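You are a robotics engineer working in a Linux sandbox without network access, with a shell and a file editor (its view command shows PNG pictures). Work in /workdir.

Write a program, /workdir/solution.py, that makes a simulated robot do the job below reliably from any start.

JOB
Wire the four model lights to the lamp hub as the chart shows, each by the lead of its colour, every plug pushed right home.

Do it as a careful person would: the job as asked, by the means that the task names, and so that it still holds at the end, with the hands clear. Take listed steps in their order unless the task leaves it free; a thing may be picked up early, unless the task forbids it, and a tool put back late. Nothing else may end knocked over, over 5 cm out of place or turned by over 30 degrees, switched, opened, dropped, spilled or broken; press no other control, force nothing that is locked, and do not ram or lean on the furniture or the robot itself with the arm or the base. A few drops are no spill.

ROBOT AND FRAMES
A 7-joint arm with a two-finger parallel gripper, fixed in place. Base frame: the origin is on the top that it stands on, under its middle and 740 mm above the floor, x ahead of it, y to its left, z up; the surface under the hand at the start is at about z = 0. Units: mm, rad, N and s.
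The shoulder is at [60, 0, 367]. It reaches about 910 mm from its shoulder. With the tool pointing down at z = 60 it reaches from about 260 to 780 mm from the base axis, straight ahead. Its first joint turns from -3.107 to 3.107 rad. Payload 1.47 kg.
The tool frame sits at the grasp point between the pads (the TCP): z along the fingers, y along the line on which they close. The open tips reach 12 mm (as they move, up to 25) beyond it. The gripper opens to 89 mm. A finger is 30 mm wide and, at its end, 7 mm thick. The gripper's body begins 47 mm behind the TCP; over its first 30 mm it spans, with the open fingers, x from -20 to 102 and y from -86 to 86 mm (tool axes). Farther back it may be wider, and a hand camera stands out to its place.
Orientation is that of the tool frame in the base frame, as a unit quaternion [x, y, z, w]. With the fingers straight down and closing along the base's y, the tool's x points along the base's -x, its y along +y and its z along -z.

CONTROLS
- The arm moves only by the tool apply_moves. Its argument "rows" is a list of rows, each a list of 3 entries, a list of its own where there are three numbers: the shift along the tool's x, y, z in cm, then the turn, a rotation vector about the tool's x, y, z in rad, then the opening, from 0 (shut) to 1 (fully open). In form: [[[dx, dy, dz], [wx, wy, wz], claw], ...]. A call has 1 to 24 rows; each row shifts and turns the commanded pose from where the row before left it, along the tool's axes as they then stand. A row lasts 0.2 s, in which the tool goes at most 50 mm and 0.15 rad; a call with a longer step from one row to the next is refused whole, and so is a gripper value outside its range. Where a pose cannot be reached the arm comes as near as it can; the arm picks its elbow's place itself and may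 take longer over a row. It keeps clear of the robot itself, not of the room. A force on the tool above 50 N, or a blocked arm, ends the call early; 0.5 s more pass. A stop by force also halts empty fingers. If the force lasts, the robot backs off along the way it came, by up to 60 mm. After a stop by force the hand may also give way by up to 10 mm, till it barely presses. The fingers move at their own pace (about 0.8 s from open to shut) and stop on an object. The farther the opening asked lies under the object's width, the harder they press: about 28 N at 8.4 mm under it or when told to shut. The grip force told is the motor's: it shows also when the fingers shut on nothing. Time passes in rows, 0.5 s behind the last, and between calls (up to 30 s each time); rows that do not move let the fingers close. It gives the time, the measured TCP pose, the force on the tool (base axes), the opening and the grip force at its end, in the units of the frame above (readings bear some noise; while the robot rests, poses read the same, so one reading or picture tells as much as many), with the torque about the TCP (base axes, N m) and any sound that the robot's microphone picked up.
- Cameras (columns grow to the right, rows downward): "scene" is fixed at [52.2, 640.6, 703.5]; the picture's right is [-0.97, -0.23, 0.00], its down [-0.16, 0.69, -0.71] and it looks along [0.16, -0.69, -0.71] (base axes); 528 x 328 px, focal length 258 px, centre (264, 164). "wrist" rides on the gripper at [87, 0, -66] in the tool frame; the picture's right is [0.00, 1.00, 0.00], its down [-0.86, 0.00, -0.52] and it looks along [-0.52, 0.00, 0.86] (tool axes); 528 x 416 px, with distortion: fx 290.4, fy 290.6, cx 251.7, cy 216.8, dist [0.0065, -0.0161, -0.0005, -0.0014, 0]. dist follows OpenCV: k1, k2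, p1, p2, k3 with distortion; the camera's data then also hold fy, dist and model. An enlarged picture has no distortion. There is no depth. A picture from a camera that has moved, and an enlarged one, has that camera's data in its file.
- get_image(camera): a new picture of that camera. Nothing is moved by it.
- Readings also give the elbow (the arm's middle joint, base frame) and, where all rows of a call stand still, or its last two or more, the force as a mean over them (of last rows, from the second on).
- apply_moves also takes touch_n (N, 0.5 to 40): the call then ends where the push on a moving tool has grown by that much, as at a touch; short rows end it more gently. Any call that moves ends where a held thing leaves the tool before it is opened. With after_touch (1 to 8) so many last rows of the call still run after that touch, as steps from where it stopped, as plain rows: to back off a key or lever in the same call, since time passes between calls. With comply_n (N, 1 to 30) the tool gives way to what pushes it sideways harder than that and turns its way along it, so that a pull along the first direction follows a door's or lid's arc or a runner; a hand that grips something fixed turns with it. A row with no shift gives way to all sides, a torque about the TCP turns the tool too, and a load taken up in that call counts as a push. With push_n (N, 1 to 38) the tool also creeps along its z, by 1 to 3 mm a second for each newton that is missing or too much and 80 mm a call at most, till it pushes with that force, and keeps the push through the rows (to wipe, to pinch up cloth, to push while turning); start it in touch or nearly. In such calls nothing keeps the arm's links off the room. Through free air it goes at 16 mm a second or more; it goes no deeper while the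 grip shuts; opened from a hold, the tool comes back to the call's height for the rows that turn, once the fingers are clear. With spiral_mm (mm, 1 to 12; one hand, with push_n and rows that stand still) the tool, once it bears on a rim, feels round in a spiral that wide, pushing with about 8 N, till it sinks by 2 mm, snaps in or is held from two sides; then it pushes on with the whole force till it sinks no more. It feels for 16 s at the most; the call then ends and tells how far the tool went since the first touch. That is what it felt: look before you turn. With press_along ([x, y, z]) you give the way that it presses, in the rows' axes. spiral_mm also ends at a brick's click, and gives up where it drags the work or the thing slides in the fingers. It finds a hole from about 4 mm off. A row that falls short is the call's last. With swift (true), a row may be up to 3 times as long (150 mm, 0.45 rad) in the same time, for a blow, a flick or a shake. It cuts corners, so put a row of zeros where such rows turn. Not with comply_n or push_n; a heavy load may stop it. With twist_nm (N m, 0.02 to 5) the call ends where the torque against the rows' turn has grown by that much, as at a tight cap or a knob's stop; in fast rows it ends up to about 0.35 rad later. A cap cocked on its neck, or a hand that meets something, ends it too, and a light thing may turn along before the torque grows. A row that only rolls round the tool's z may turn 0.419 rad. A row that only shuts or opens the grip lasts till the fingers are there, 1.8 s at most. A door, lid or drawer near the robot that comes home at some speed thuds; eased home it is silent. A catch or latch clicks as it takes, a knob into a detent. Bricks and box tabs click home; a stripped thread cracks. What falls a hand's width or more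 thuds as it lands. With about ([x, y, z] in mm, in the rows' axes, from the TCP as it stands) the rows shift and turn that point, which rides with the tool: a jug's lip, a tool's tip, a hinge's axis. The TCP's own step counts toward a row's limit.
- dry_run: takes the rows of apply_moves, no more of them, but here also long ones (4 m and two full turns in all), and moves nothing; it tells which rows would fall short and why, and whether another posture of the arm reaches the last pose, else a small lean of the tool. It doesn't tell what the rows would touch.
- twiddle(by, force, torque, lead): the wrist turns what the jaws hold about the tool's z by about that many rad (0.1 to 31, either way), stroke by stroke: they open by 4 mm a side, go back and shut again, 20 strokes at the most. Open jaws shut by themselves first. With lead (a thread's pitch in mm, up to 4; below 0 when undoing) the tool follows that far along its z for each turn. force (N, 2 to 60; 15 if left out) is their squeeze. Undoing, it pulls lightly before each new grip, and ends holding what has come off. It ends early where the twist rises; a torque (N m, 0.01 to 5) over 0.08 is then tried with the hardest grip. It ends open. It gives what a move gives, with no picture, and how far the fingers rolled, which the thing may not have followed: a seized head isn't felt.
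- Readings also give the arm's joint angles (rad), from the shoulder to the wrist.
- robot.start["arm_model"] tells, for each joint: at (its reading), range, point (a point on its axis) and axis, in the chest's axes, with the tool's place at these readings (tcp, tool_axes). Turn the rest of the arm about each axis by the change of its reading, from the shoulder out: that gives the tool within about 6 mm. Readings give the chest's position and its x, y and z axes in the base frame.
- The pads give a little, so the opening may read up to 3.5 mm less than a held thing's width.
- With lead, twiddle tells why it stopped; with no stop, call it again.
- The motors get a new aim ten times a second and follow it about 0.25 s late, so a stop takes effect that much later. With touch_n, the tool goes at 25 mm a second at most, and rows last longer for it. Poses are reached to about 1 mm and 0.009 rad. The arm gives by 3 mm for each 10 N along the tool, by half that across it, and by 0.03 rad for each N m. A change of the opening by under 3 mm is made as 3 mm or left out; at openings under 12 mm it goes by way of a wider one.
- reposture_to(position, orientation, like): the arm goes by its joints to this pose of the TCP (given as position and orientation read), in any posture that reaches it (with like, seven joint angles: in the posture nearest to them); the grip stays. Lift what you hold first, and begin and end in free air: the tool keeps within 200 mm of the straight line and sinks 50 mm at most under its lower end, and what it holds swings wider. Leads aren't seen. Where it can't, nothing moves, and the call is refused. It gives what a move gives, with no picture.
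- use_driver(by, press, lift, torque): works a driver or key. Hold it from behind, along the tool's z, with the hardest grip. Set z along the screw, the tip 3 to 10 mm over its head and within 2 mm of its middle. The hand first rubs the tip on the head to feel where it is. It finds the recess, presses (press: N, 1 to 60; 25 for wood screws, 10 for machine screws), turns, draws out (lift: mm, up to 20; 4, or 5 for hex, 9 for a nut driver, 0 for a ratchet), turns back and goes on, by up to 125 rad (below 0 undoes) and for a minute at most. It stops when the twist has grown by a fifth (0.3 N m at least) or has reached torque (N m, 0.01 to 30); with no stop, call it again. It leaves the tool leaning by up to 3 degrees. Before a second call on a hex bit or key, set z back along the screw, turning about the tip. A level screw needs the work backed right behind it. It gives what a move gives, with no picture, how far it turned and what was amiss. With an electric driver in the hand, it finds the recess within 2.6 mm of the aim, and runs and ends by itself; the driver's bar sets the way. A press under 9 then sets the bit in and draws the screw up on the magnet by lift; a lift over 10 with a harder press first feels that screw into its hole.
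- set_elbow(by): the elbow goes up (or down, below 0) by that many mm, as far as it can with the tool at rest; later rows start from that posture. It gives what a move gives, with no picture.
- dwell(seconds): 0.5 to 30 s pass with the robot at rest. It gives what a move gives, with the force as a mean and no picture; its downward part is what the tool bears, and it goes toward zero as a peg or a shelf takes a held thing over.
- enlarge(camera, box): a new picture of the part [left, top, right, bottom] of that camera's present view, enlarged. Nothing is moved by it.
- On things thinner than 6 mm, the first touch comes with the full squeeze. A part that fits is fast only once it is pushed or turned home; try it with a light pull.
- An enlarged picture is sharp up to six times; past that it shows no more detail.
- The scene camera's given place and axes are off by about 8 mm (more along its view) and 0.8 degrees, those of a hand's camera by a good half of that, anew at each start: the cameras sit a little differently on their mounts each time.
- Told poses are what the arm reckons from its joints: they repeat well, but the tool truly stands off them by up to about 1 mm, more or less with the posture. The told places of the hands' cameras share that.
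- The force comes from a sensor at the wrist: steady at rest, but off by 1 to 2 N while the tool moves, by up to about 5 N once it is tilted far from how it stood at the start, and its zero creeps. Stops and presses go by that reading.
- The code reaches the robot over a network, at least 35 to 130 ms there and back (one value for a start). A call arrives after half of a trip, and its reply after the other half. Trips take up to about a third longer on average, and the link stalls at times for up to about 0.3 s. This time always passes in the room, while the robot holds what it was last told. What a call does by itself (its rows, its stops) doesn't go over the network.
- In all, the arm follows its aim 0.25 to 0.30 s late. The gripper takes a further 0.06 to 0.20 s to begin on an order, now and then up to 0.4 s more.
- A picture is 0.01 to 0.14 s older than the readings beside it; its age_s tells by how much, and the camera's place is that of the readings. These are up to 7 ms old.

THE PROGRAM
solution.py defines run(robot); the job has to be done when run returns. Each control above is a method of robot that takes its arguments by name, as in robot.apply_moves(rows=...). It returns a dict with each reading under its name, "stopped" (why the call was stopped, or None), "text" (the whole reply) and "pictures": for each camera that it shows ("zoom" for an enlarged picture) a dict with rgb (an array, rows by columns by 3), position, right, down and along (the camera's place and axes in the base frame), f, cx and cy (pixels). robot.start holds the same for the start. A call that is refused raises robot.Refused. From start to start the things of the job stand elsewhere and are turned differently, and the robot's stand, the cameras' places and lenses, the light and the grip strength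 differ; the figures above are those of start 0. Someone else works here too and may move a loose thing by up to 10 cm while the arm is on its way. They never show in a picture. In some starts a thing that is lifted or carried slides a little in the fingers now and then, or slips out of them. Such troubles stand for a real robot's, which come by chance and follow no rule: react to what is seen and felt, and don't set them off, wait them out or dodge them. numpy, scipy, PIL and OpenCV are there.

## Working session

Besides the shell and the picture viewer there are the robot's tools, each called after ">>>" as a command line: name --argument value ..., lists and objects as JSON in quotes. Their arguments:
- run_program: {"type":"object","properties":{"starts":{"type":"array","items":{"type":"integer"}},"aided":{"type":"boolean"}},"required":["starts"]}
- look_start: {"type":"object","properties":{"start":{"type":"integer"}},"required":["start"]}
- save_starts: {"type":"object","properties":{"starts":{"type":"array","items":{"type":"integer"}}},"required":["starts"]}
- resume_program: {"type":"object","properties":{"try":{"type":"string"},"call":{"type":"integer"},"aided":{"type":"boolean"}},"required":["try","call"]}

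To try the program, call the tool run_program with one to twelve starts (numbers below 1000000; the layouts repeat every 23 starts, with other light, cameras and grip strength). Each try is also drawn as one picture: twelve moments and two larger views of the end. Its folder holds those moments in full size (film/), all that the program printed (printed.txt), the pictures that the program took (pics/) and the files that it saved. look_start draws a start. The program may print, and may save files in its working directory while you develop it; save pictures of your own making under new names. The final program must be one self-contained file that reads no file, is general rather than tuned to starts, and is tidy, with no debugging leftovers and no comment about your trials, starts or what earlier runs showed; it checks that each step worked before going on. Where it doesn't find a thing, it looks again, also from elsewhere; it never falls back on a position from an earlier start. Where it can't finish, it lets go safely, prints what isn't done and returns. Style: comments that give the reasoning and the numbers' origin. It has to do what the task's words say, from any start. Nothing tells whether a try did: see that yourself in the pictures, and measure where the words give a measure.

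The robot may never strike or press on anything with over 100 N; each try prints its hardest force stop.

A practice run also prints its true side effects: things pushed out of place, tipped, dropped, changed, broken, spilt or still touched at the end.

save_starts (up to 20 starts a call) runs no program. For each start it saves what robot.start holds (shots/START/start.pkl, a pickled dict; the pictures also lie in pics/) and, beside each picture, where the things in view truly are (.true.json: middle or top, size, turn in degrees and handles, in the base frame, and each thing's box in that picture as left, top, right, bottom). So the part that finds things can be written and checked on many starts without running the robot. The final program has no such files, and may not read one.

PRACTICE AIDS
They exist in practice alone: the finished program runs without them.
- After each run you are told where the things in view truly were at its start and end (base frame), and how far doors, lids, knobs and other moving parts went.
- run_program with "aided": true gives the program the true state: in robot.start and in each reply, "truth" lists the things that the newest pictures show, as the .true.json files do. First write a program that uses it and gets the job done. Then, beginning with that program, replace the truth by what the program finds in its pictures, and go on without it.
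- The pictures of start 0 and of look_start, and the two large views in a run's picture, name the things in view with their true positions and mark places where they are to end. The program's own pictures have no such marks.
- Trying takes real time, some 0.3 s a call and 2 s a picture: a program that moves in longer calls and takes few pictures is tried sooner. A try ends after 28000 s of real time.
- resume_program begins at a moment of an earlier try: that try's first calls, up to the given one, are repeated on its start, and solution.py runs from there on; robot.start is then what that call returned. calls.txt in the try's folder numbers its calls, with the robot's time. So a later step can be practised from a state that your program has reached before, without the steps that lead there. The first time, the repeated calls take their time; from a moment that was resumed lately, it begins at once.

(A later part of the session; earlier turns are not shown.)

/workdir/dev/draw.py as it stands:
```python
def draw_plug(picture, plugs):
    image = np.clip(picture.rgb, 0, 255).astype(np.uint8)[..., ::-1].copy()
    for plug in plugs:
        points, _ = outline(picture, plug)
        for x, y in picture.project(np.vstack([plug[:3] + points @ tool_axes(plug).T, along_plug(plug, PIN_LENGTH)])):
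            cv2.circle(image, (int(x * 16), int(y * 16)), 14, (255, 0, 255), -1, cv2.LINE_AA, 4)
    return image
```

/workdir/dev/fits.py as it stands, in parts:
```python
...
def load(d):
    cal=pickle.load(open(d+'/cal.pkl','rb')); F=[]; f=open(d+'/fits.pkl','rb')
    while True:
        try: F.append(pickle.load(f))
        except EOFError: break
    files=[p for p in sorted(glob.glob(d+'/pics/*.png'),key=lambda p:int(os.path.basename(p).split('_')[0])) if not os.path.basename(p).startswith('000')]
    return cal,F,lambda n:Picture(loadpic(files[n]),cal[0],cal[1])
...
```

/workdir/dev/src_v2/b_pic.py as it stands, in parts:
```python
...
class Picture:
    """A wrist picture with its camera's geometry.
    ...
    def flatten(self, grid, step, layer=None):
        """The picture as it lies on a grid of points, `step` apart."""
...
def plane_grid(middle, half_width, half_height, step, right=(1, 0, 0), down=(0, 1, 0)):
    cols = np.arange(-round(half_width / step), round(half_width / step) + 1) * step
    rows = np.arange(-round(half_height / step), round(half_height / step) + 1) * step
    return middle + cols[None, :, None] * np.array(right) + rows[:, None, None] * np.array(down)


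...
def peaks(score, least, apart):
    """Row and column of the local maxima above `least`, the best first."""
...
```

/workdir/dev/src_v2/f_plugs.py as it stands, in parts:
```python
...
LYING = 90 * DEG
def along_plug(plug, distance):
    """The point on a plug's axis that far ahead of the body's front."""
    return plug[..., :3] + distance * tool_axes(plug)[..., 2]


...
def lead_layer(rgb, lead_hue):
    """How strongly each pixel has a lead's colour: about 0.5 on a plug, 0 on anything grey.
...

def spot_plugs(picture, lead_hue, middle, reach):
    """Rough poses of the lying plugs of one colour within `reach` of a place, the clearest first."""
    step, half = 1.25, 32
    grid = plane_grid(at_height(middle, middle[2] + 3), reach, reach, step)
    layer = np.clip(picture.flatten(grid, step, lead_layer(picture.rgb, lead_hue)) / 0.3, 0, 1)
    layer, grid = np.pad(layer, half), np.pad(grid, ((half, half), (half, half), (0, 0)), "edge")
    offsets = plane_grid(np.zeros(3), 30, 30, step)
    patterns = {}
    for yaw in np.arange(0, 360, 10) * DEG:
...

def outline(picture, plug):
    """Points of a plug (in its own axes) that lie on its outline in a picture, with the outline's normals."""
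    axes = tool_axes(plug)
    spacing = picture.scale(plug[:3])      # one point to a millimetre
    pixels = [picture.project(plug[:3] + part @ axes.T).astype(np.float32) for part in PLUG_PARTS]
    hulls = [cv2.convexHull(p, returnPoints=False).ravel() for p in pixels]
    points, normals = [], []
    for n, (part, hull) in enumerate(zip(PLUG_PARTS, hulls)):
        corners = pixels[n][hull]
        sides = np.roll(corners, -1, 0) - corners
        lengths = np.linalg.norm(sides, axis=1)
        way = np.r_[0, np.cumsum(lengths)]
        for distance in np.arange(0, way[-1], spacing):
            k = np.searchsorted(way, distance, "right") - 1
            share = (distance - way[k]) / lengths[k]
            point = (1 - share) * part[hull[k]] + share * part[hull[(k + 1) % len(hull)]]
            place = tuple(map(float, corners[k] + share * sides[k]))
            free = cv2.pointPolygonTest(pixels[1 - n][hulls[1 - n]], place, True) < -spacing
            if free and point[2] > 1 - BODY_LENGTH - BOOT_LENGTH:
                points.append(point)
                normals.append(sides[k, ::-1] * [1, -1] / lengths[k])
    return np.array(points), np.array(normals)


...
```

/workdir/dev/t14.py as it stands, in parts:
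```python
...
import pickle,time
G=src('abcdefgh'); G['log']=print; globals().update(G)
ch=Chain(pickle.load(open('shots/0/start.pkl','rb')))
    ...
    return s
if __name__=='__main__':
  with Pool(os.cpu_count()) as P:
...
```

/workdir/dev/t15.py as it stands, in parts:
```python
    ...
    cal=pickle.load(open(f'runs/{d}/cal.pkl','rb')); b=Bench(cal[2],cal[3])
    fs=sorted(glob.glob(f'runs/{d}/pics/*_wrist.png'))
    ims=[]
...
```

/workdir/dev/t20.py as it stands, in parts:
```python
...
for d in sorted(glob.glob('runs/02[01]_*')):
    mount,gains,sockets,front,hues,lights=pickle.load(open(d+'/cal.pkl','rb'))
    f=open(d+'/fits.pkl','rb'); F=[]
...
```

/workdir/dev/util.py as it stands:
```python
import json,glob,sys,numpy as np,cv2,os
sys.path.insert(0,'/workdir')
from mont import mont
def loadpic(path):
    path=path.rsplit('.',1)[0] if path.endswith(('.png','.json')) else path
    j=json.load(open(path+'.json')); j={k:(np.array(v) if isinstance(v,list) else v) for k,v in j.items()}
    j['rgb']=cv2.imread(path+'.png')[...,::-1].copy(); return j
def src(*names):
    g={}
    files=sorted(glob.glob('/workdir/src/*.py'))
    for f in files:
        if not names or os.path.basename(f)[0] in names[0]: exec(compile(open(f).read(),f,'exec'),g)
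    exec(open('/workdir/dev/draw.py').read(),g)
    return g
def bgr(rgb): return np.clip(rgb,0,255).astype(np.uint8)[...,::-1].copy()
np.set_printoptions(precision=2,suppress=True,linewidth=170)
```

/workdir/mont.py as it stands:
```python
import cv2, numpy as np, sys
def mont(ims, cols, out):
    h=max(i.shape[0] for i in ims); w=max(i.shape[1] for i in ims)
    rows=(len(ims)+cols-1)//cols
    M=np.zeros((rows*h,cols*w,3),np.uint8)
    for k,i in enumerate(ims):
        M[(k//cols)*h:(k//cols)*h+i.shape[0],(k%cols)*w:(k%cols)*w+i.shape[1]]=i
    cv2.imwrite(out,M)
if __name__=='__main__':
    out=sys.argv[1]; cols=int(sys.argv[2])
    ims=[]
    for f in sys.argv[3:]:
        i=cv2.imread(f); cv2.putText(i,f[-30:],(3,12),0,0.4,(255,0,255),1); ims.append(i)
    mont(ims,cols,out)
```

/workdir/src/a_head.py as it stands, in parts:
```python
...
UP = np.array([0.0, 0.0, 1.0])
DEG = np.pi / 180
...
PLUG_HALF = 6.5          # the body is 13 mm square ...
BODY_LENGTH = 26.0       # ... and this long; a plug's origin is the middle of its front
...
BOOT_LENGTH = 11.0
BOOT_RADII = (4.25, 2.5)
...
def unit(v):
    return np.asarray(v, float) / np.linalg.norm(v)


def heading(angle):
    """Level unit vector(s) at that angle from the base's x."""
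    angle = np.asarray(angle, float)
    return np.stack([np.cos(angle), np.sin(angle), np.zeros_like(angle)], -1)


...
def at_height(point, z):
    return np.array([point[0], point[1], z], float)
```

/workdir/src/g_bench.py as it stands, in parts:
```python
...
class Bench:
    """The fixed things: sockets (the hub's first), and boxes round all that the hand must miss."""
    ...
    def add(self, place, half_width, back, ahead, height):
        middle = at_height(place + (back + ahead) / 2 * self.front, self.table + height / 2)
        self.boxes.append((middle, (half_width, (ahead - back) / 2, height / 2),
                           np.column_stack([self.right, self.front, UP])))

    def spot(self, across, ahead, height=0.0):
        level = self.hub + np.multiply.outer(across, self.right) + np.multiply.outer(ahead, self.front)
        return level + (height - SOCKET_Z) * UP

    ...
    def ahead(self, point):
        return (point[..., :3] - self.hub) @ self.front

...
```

View /workdir/v/a.png

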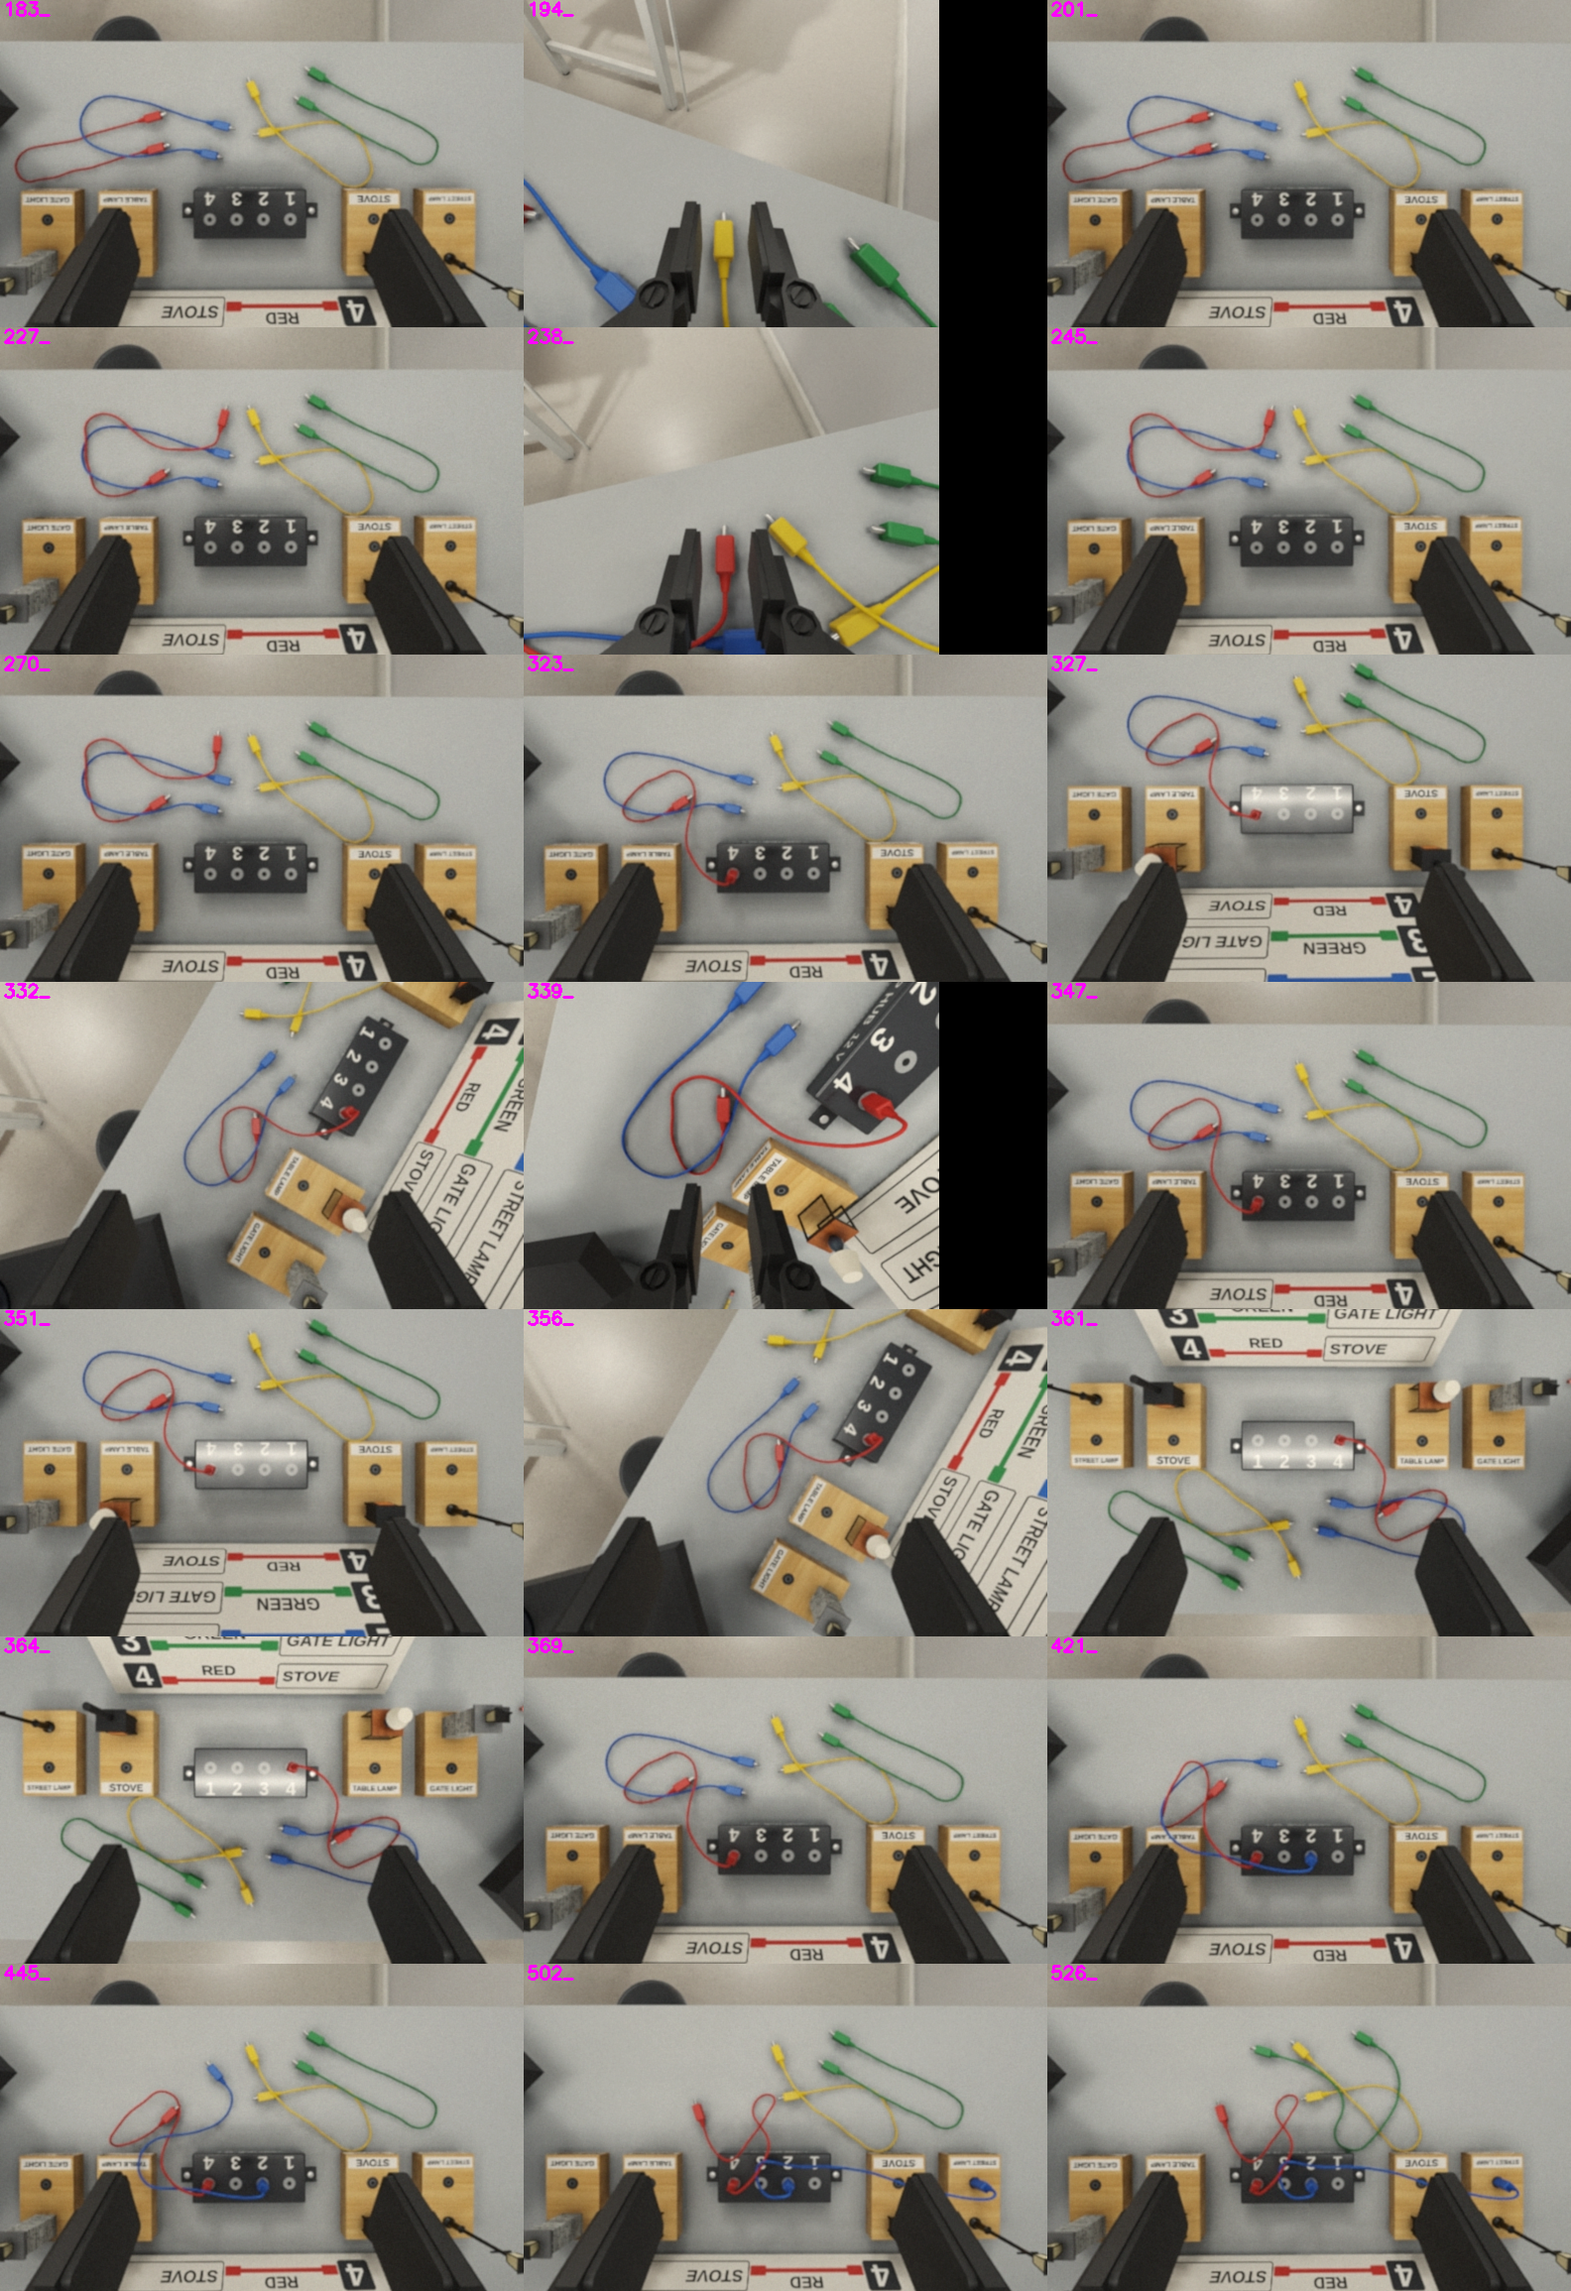

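```bash
cd /workdir && python3 - <<'E'
s=open('src/f_plugs.py').read()
a=s.index('def spot_plugs'); b=s.index('def outline')
open('dev/old_spot.py','w').write(s[a:b].replace('def spot_plugs','def old_spot'))
s=s[:a]+'''def plug_pattern(yaw, step):
    """Weights that ask for colour on a lying plug's body and boot, and for none on a narrow margin
    round them; what lies farther off, such as the lead's own cord, does not count."""
    offsets = plane_grid(np.zeros(3), 28, 28, step)
    behind, across = -offsets @ heading(yaw) - BODY_LENGTH / 2, np.abs(offsets @ heading(yaw + np.pi / 2))
    width = np.where(behind < 0, PLUG_HALF, np.interp(behind, [0, BOOT_LENGTH], BOOT_RADII))
    body = (across < width) & (behind > -BODY_LENGTH) & (behind < 0)
    boot = (across < width - 0.5) & (behind >= 0) & (behind < BOOT_LENGTH)
    margin = (across > width + 1) & (across < width + 5) & (behind > -BODY_LENGTH) & (behind < BOOT_LENGTH)
    front = (across < PLUG_HALF) & (behind < -BODY_LENGTH - 1) & (behind > -BODY_LENGTH - 7)
    return sum(weight * part / part.sum() for weight, part in
               ((0.75, body), (0.25, boot), (-0.75, margin), (-0.25, front))).astype(np.float32)


def spot_plugs(picture, lead_hue, middle, reach):
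    """Rough poses of the lying plugs of one colour within `reach` of a place, the clearest first."""
    step, half = 1.25, 30
    grid = plane_grid(at_height(middle, middle[2] + 3), reach, reach, step)
    layer = np.clip(picture.flatten(grid, step, lead_layer(picture.rgb, lead_hue)) / 0.3, 0, 1)
    layer, grid = np.pad(layer, half), np.pad(grid, ((half, half), (half, half), (0, 0)), "edge")
    patterns = {yaw: plug_pattern(yaw, step) for yaw in np.arange(0, 360, 10) * DEG}
    found = []
    for row, col in peaks(cv2.GaussianBlur(layer, (0, 0), 4 / step), 0.5, 6)[:40]:
        patch = layer[row - half:row + half + 1, col - half:col + half + 1]
        if patch.shape != (2 * half + 1, 2 * half + 1):
            continue
        scores = {yaw: cv2.matchTemplate(patch, p, cv2.TM_CCORR) for yaw, p in patterns.items()}
        yaw = max(scores, key=lambda yaw: scores[yaw].max())
        cell = np.add((row, col), np.unravel_index(scores[yaw].argmax(), scores[yaw].shape)) - len(scores[yaw]) // 2
        front = at_height(grid[tuple(cell)], middle[2]) + BODY_LENGTH / 2 * heading(yaw)
        found.append((scores[yaw].max(), np.array([*front, yaw, LYING])))
    plugs = []
    for score, plug in sorted(found, key=lambda f: -f[0]):
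        if score > 0.5 and all(np.linalg.norm(along_plug(plug, -13) - along_plug(p, -13)) > 11 for p in plugs):
            plugs.append(plug)
    SCORES[:] = sorted((f[0] for f in found), reverse=True)
    return plugs


'''+s[b:]
open('src/f_plugs.py','w').write(s)
E
cat > dev/t21.py <<'E'
from util import *
import pickle
G=src('abcdefgh'); G['SCORES']=[]; exec(open('dev/old_spot.py').read(),G); globals().update(G)
from multiprocessing import Pool
def job(d):
    mount,gains,sockets,front,hues,lights=pickle.load(open(d+'/cal.pkl','rb')); b=Bench(sockets,front)
    fs=sorted(glob.glob(d+'/pics/*_wrist.png'),key=lambda p:int(os.path.basename(p).split('_')[0]))[9:]
    out=[];ims=[]
    for f in fs:
        p=Picture(loadpic(f),mount,gains)
        if not(p.eye[2]>400 and p.axes[2,2]<-.98): continue
        for k,h in enumerate(hues):
            ok=lambda q:b.ahead(q)>-105 and all(np.linalg.norm(np.cross(unit(along_plug(q,-13)-p.eye),s+15*UP-p.eye))>=16 for s in (sockets[k],sockets[lights[k]]))
            new=[q for q in spot_plugs(p,h,b.spot(0,100,6.5),450) if ok(q)]; sc=list(SCORES)
            old=[q for q in old_spot(p,h,b.spot(0,100,6.5),450) if ok(q)]
            same=len(new)==len(old) and all(any(np.linalg.norm(q[:2]-o[:2])<6 for o in old) for q in new)
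            out.append(same)
            if not same:
                for tag,L,M in (('new',new,old),('old',old,new)):
                    for q in L:
                        if not any(np.linalg.norm(q[:2]-o[:2])<6 for o in M):
                            g=plane_grid(along_plug(q,-13),40,40,.5,heading(q[3]),-heading(q[3]+np.pi/2))
                            im=bgr(p.flatten(g,.5)); cv2.rectangle(im,(54,67),(106,93),(255,0,255),1)
                            cv2.putText(im,f"{tag} {d[-7:]} {os.path.basename(f)[:3]} {k}",(2,12),0,.4,(255,0,255),1); cv2.putText(im,' '.join('%.2f'%s for s in sc[:4]),(2,155),0,.4,(255,0,255),1); ims.append(im)
    return out,ims
if __name__=='__main__':
    with Pool(2) as P: R=P.map(job,sorted(glob.glob('runs/02[012]_*')))
    print([(sum(o),len(o)) for o,_ in R]); ims=sum((i for _,i in R),[]); print(len(ims)); mont(ims[::max(1,len(ims)//80+1)],10,'v/a.png')
E
time python3 dev/t21.py
```

```text
[(39, 152), (89, 168), (36, 64), (58, 112), (42, 108), (89, 124), (39, 72), (45, 68)]
1365
real	2m26.812s
user	4m17.241s
sys	0m21.726s
```

View /workdir/v/a.png

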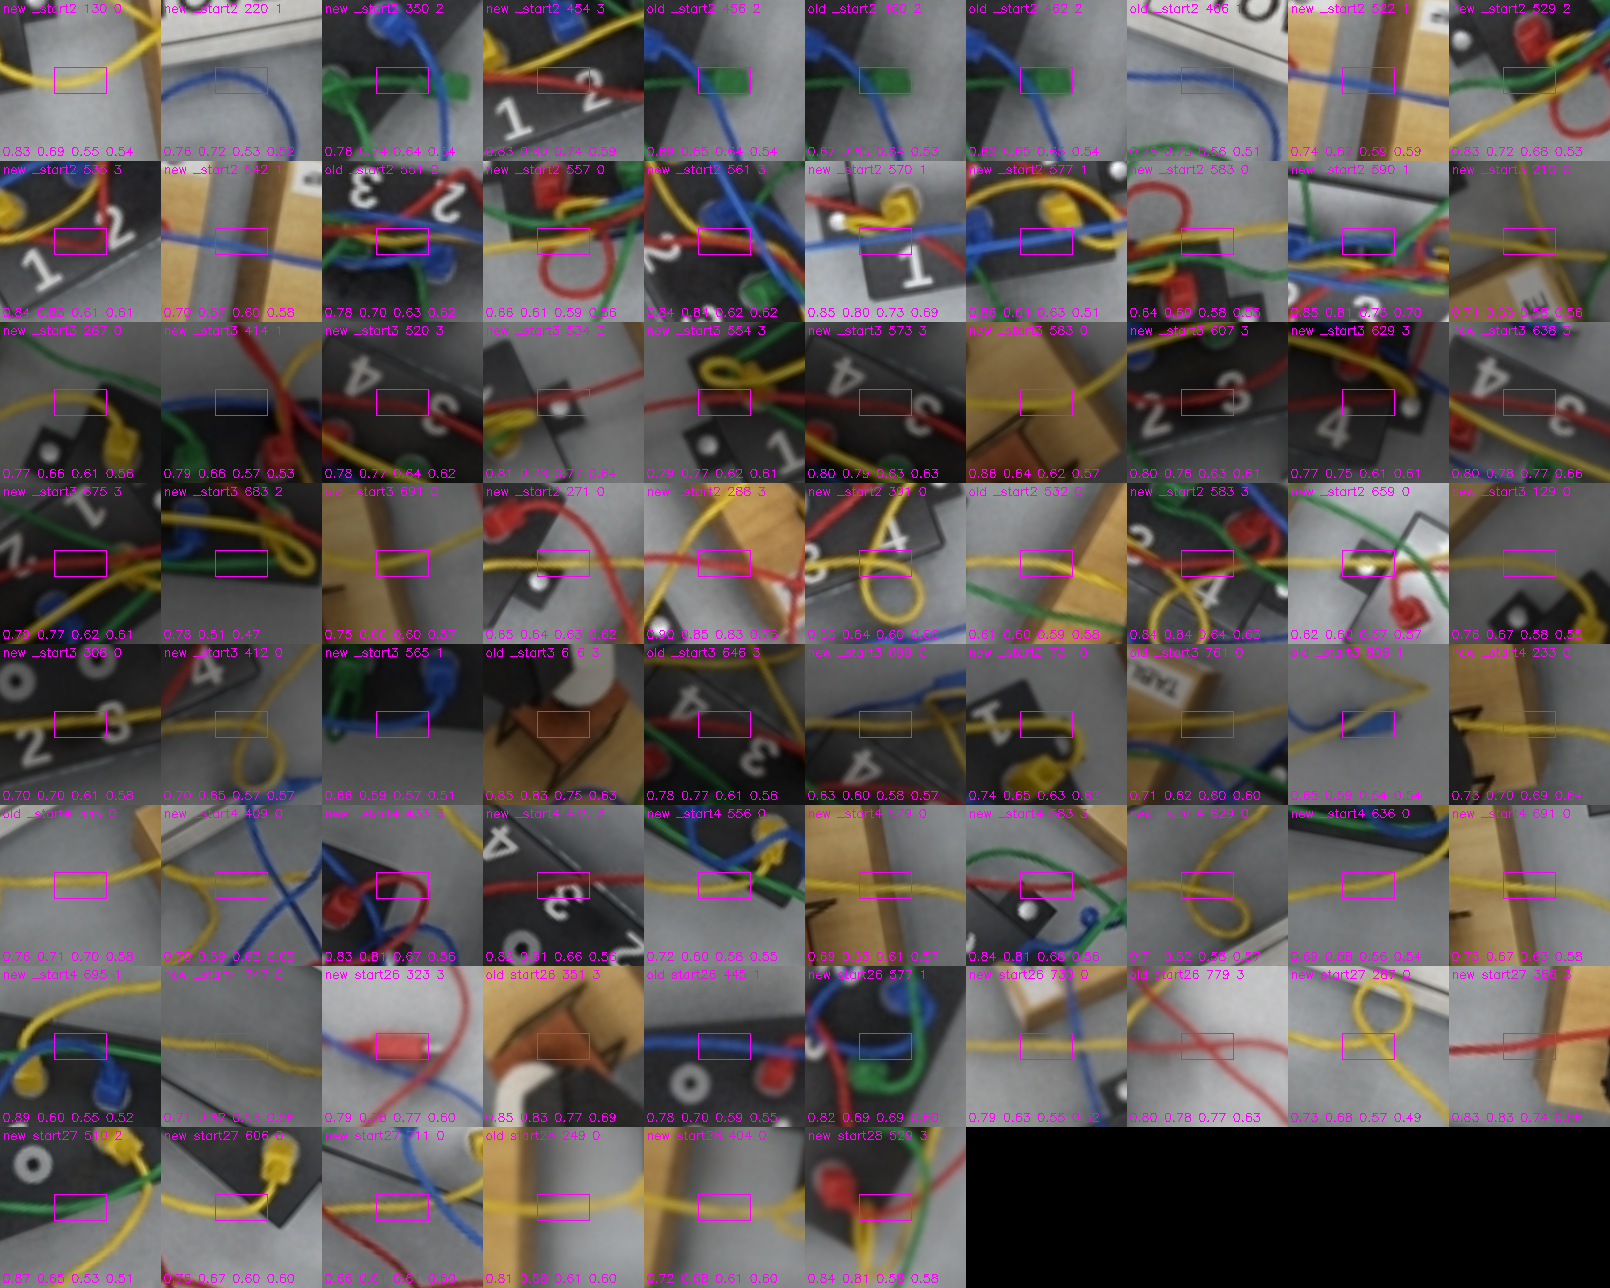

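```bash
cd /workdir && python3 - <<'E'
s=open('src/f_plugs.py').read()
s=s.replace("body = (across < width) & (behind > -BODY_LENGTH) & (behind < 0)","flanks = (across > 3) & (across < width) & (behind > -BODY_LENGTH) & (behind < 0)      # a cord cannot fill these")
s=s.replace("((0.75, body), (0.25, boot), (-0.75, margin), (-0.25, front))","((0.8, flanks), (0.2, boot), (-0.7, margin), (-0.3, front))")
s=s.replace("if score > 0.5 and all(","if score > 0.45 and all(")
open('src/f_plugs.py','w').write(s)
E
sed -i "s#runs/02\[012\]_\*#runs/02[12]_*#" dev/t21.py; time python3 dev/t21.py
```

```text
[(36, 64), (59, 112), (42, 108), (92, 124), (40, 72), (45, 68)]
845
real	1m33.066s
user	2m37.267s
sys	0m16.811s
```

View /workdir/v/a.png

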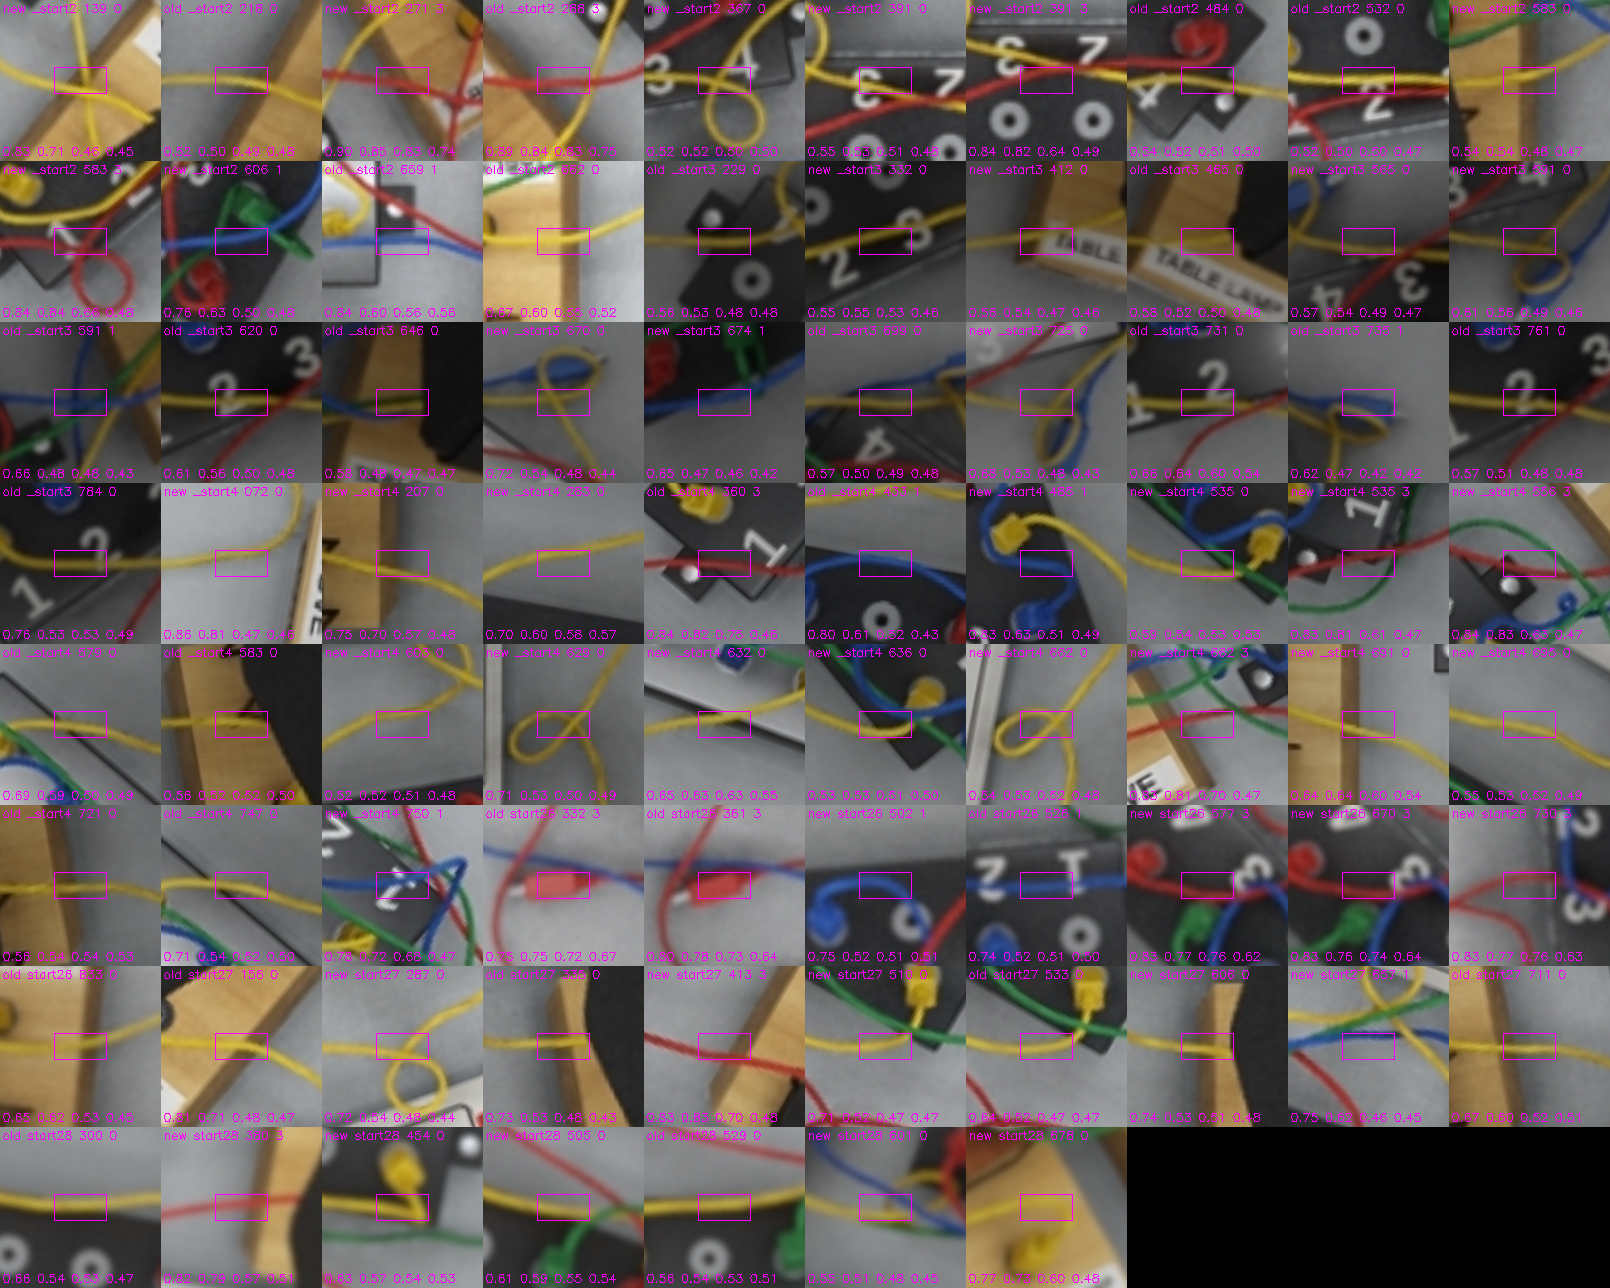

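```bash
cd /workdir && python3 - <<'E'
s=open('src/f_plugs.py').read()
a=s.index('def plug_pattern'); b=s.index('def spot_plugs')
s=s[:a]+'''def plug_patterns(yaw, step):
    """Weights that ask for colour on a lying plug's boot and on one flank of its body (a cord cannot
    cover both), and for none on a narrow margin; what lies farther off does not count."""
    offsets = plane_grid(np.zeros(3), 28, 28, step)
    behind, left = -offsets @ heading(yaw) - BODY_LENGTH / 2, offsets @ heading(yaw + np.pi / 2)
    beyond = np.abs(left) - np.where(behind < 0, PLUG_HALF, np.interp(behind, [0, BOOT_LENGTH], BOOT_RADII))
    alongside = (behind > -BODY_LENGTH) & (behind < BOOT_LENGTH)
    boot, margin = alongside & (behind >= 0) & (beyond < -0.5), alongside & (np.abs(beyond - 3) < 2)
    front = (beyond < 0) & (np.abs(behind + BODY_LENGTH + 4) < 3)
    flanks = [alongside & (behind < 0) & (beyond < 0) & (side * left > 2.5) for side in (1, -1)]
    return [sum(weight * part / part.sum() for weight, part in ((0.8, flank), (0.2, boot), (-0.7, margin), (-0.3, front))
                ).astype(np.float32) for flank in flanks]


'''+s[b:]
s=s.replace("plug_pattern(yaw, step) for","plug_patterns(yaw, step) for")
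s=s.replace("scores = {yaw: cv2.matchTemplate(patch, p, cv2.TM_CCORR) for yaw, p in patterns.items()}","scores = {yaw: np.minimum(*(cv2.matchTemplate(patch, p, cv2.TM_CCORR) for p in pair))\n                  for yaw, pair in patterns.items()}")
open('src/f_plugs.py','w').write(s)
t=open('dev/t21.py').read()
t=t.replace("for tag,L,M in (('new',new,old),('old',old,new)):","for tag,L,M in (('new',new,old),('old',[q for q in old if b.ahead(q)>55],new)):")
open('dev/t21.py','w').write(t)
E
time python3 dev/t21.py
```

```text
[(41, 64), (57, 112), (53, 108), (92, 124), (55, 72), (47, 68)]
91
real	1m40.177s
user	3m1.438s
sys	0m15.005s
```

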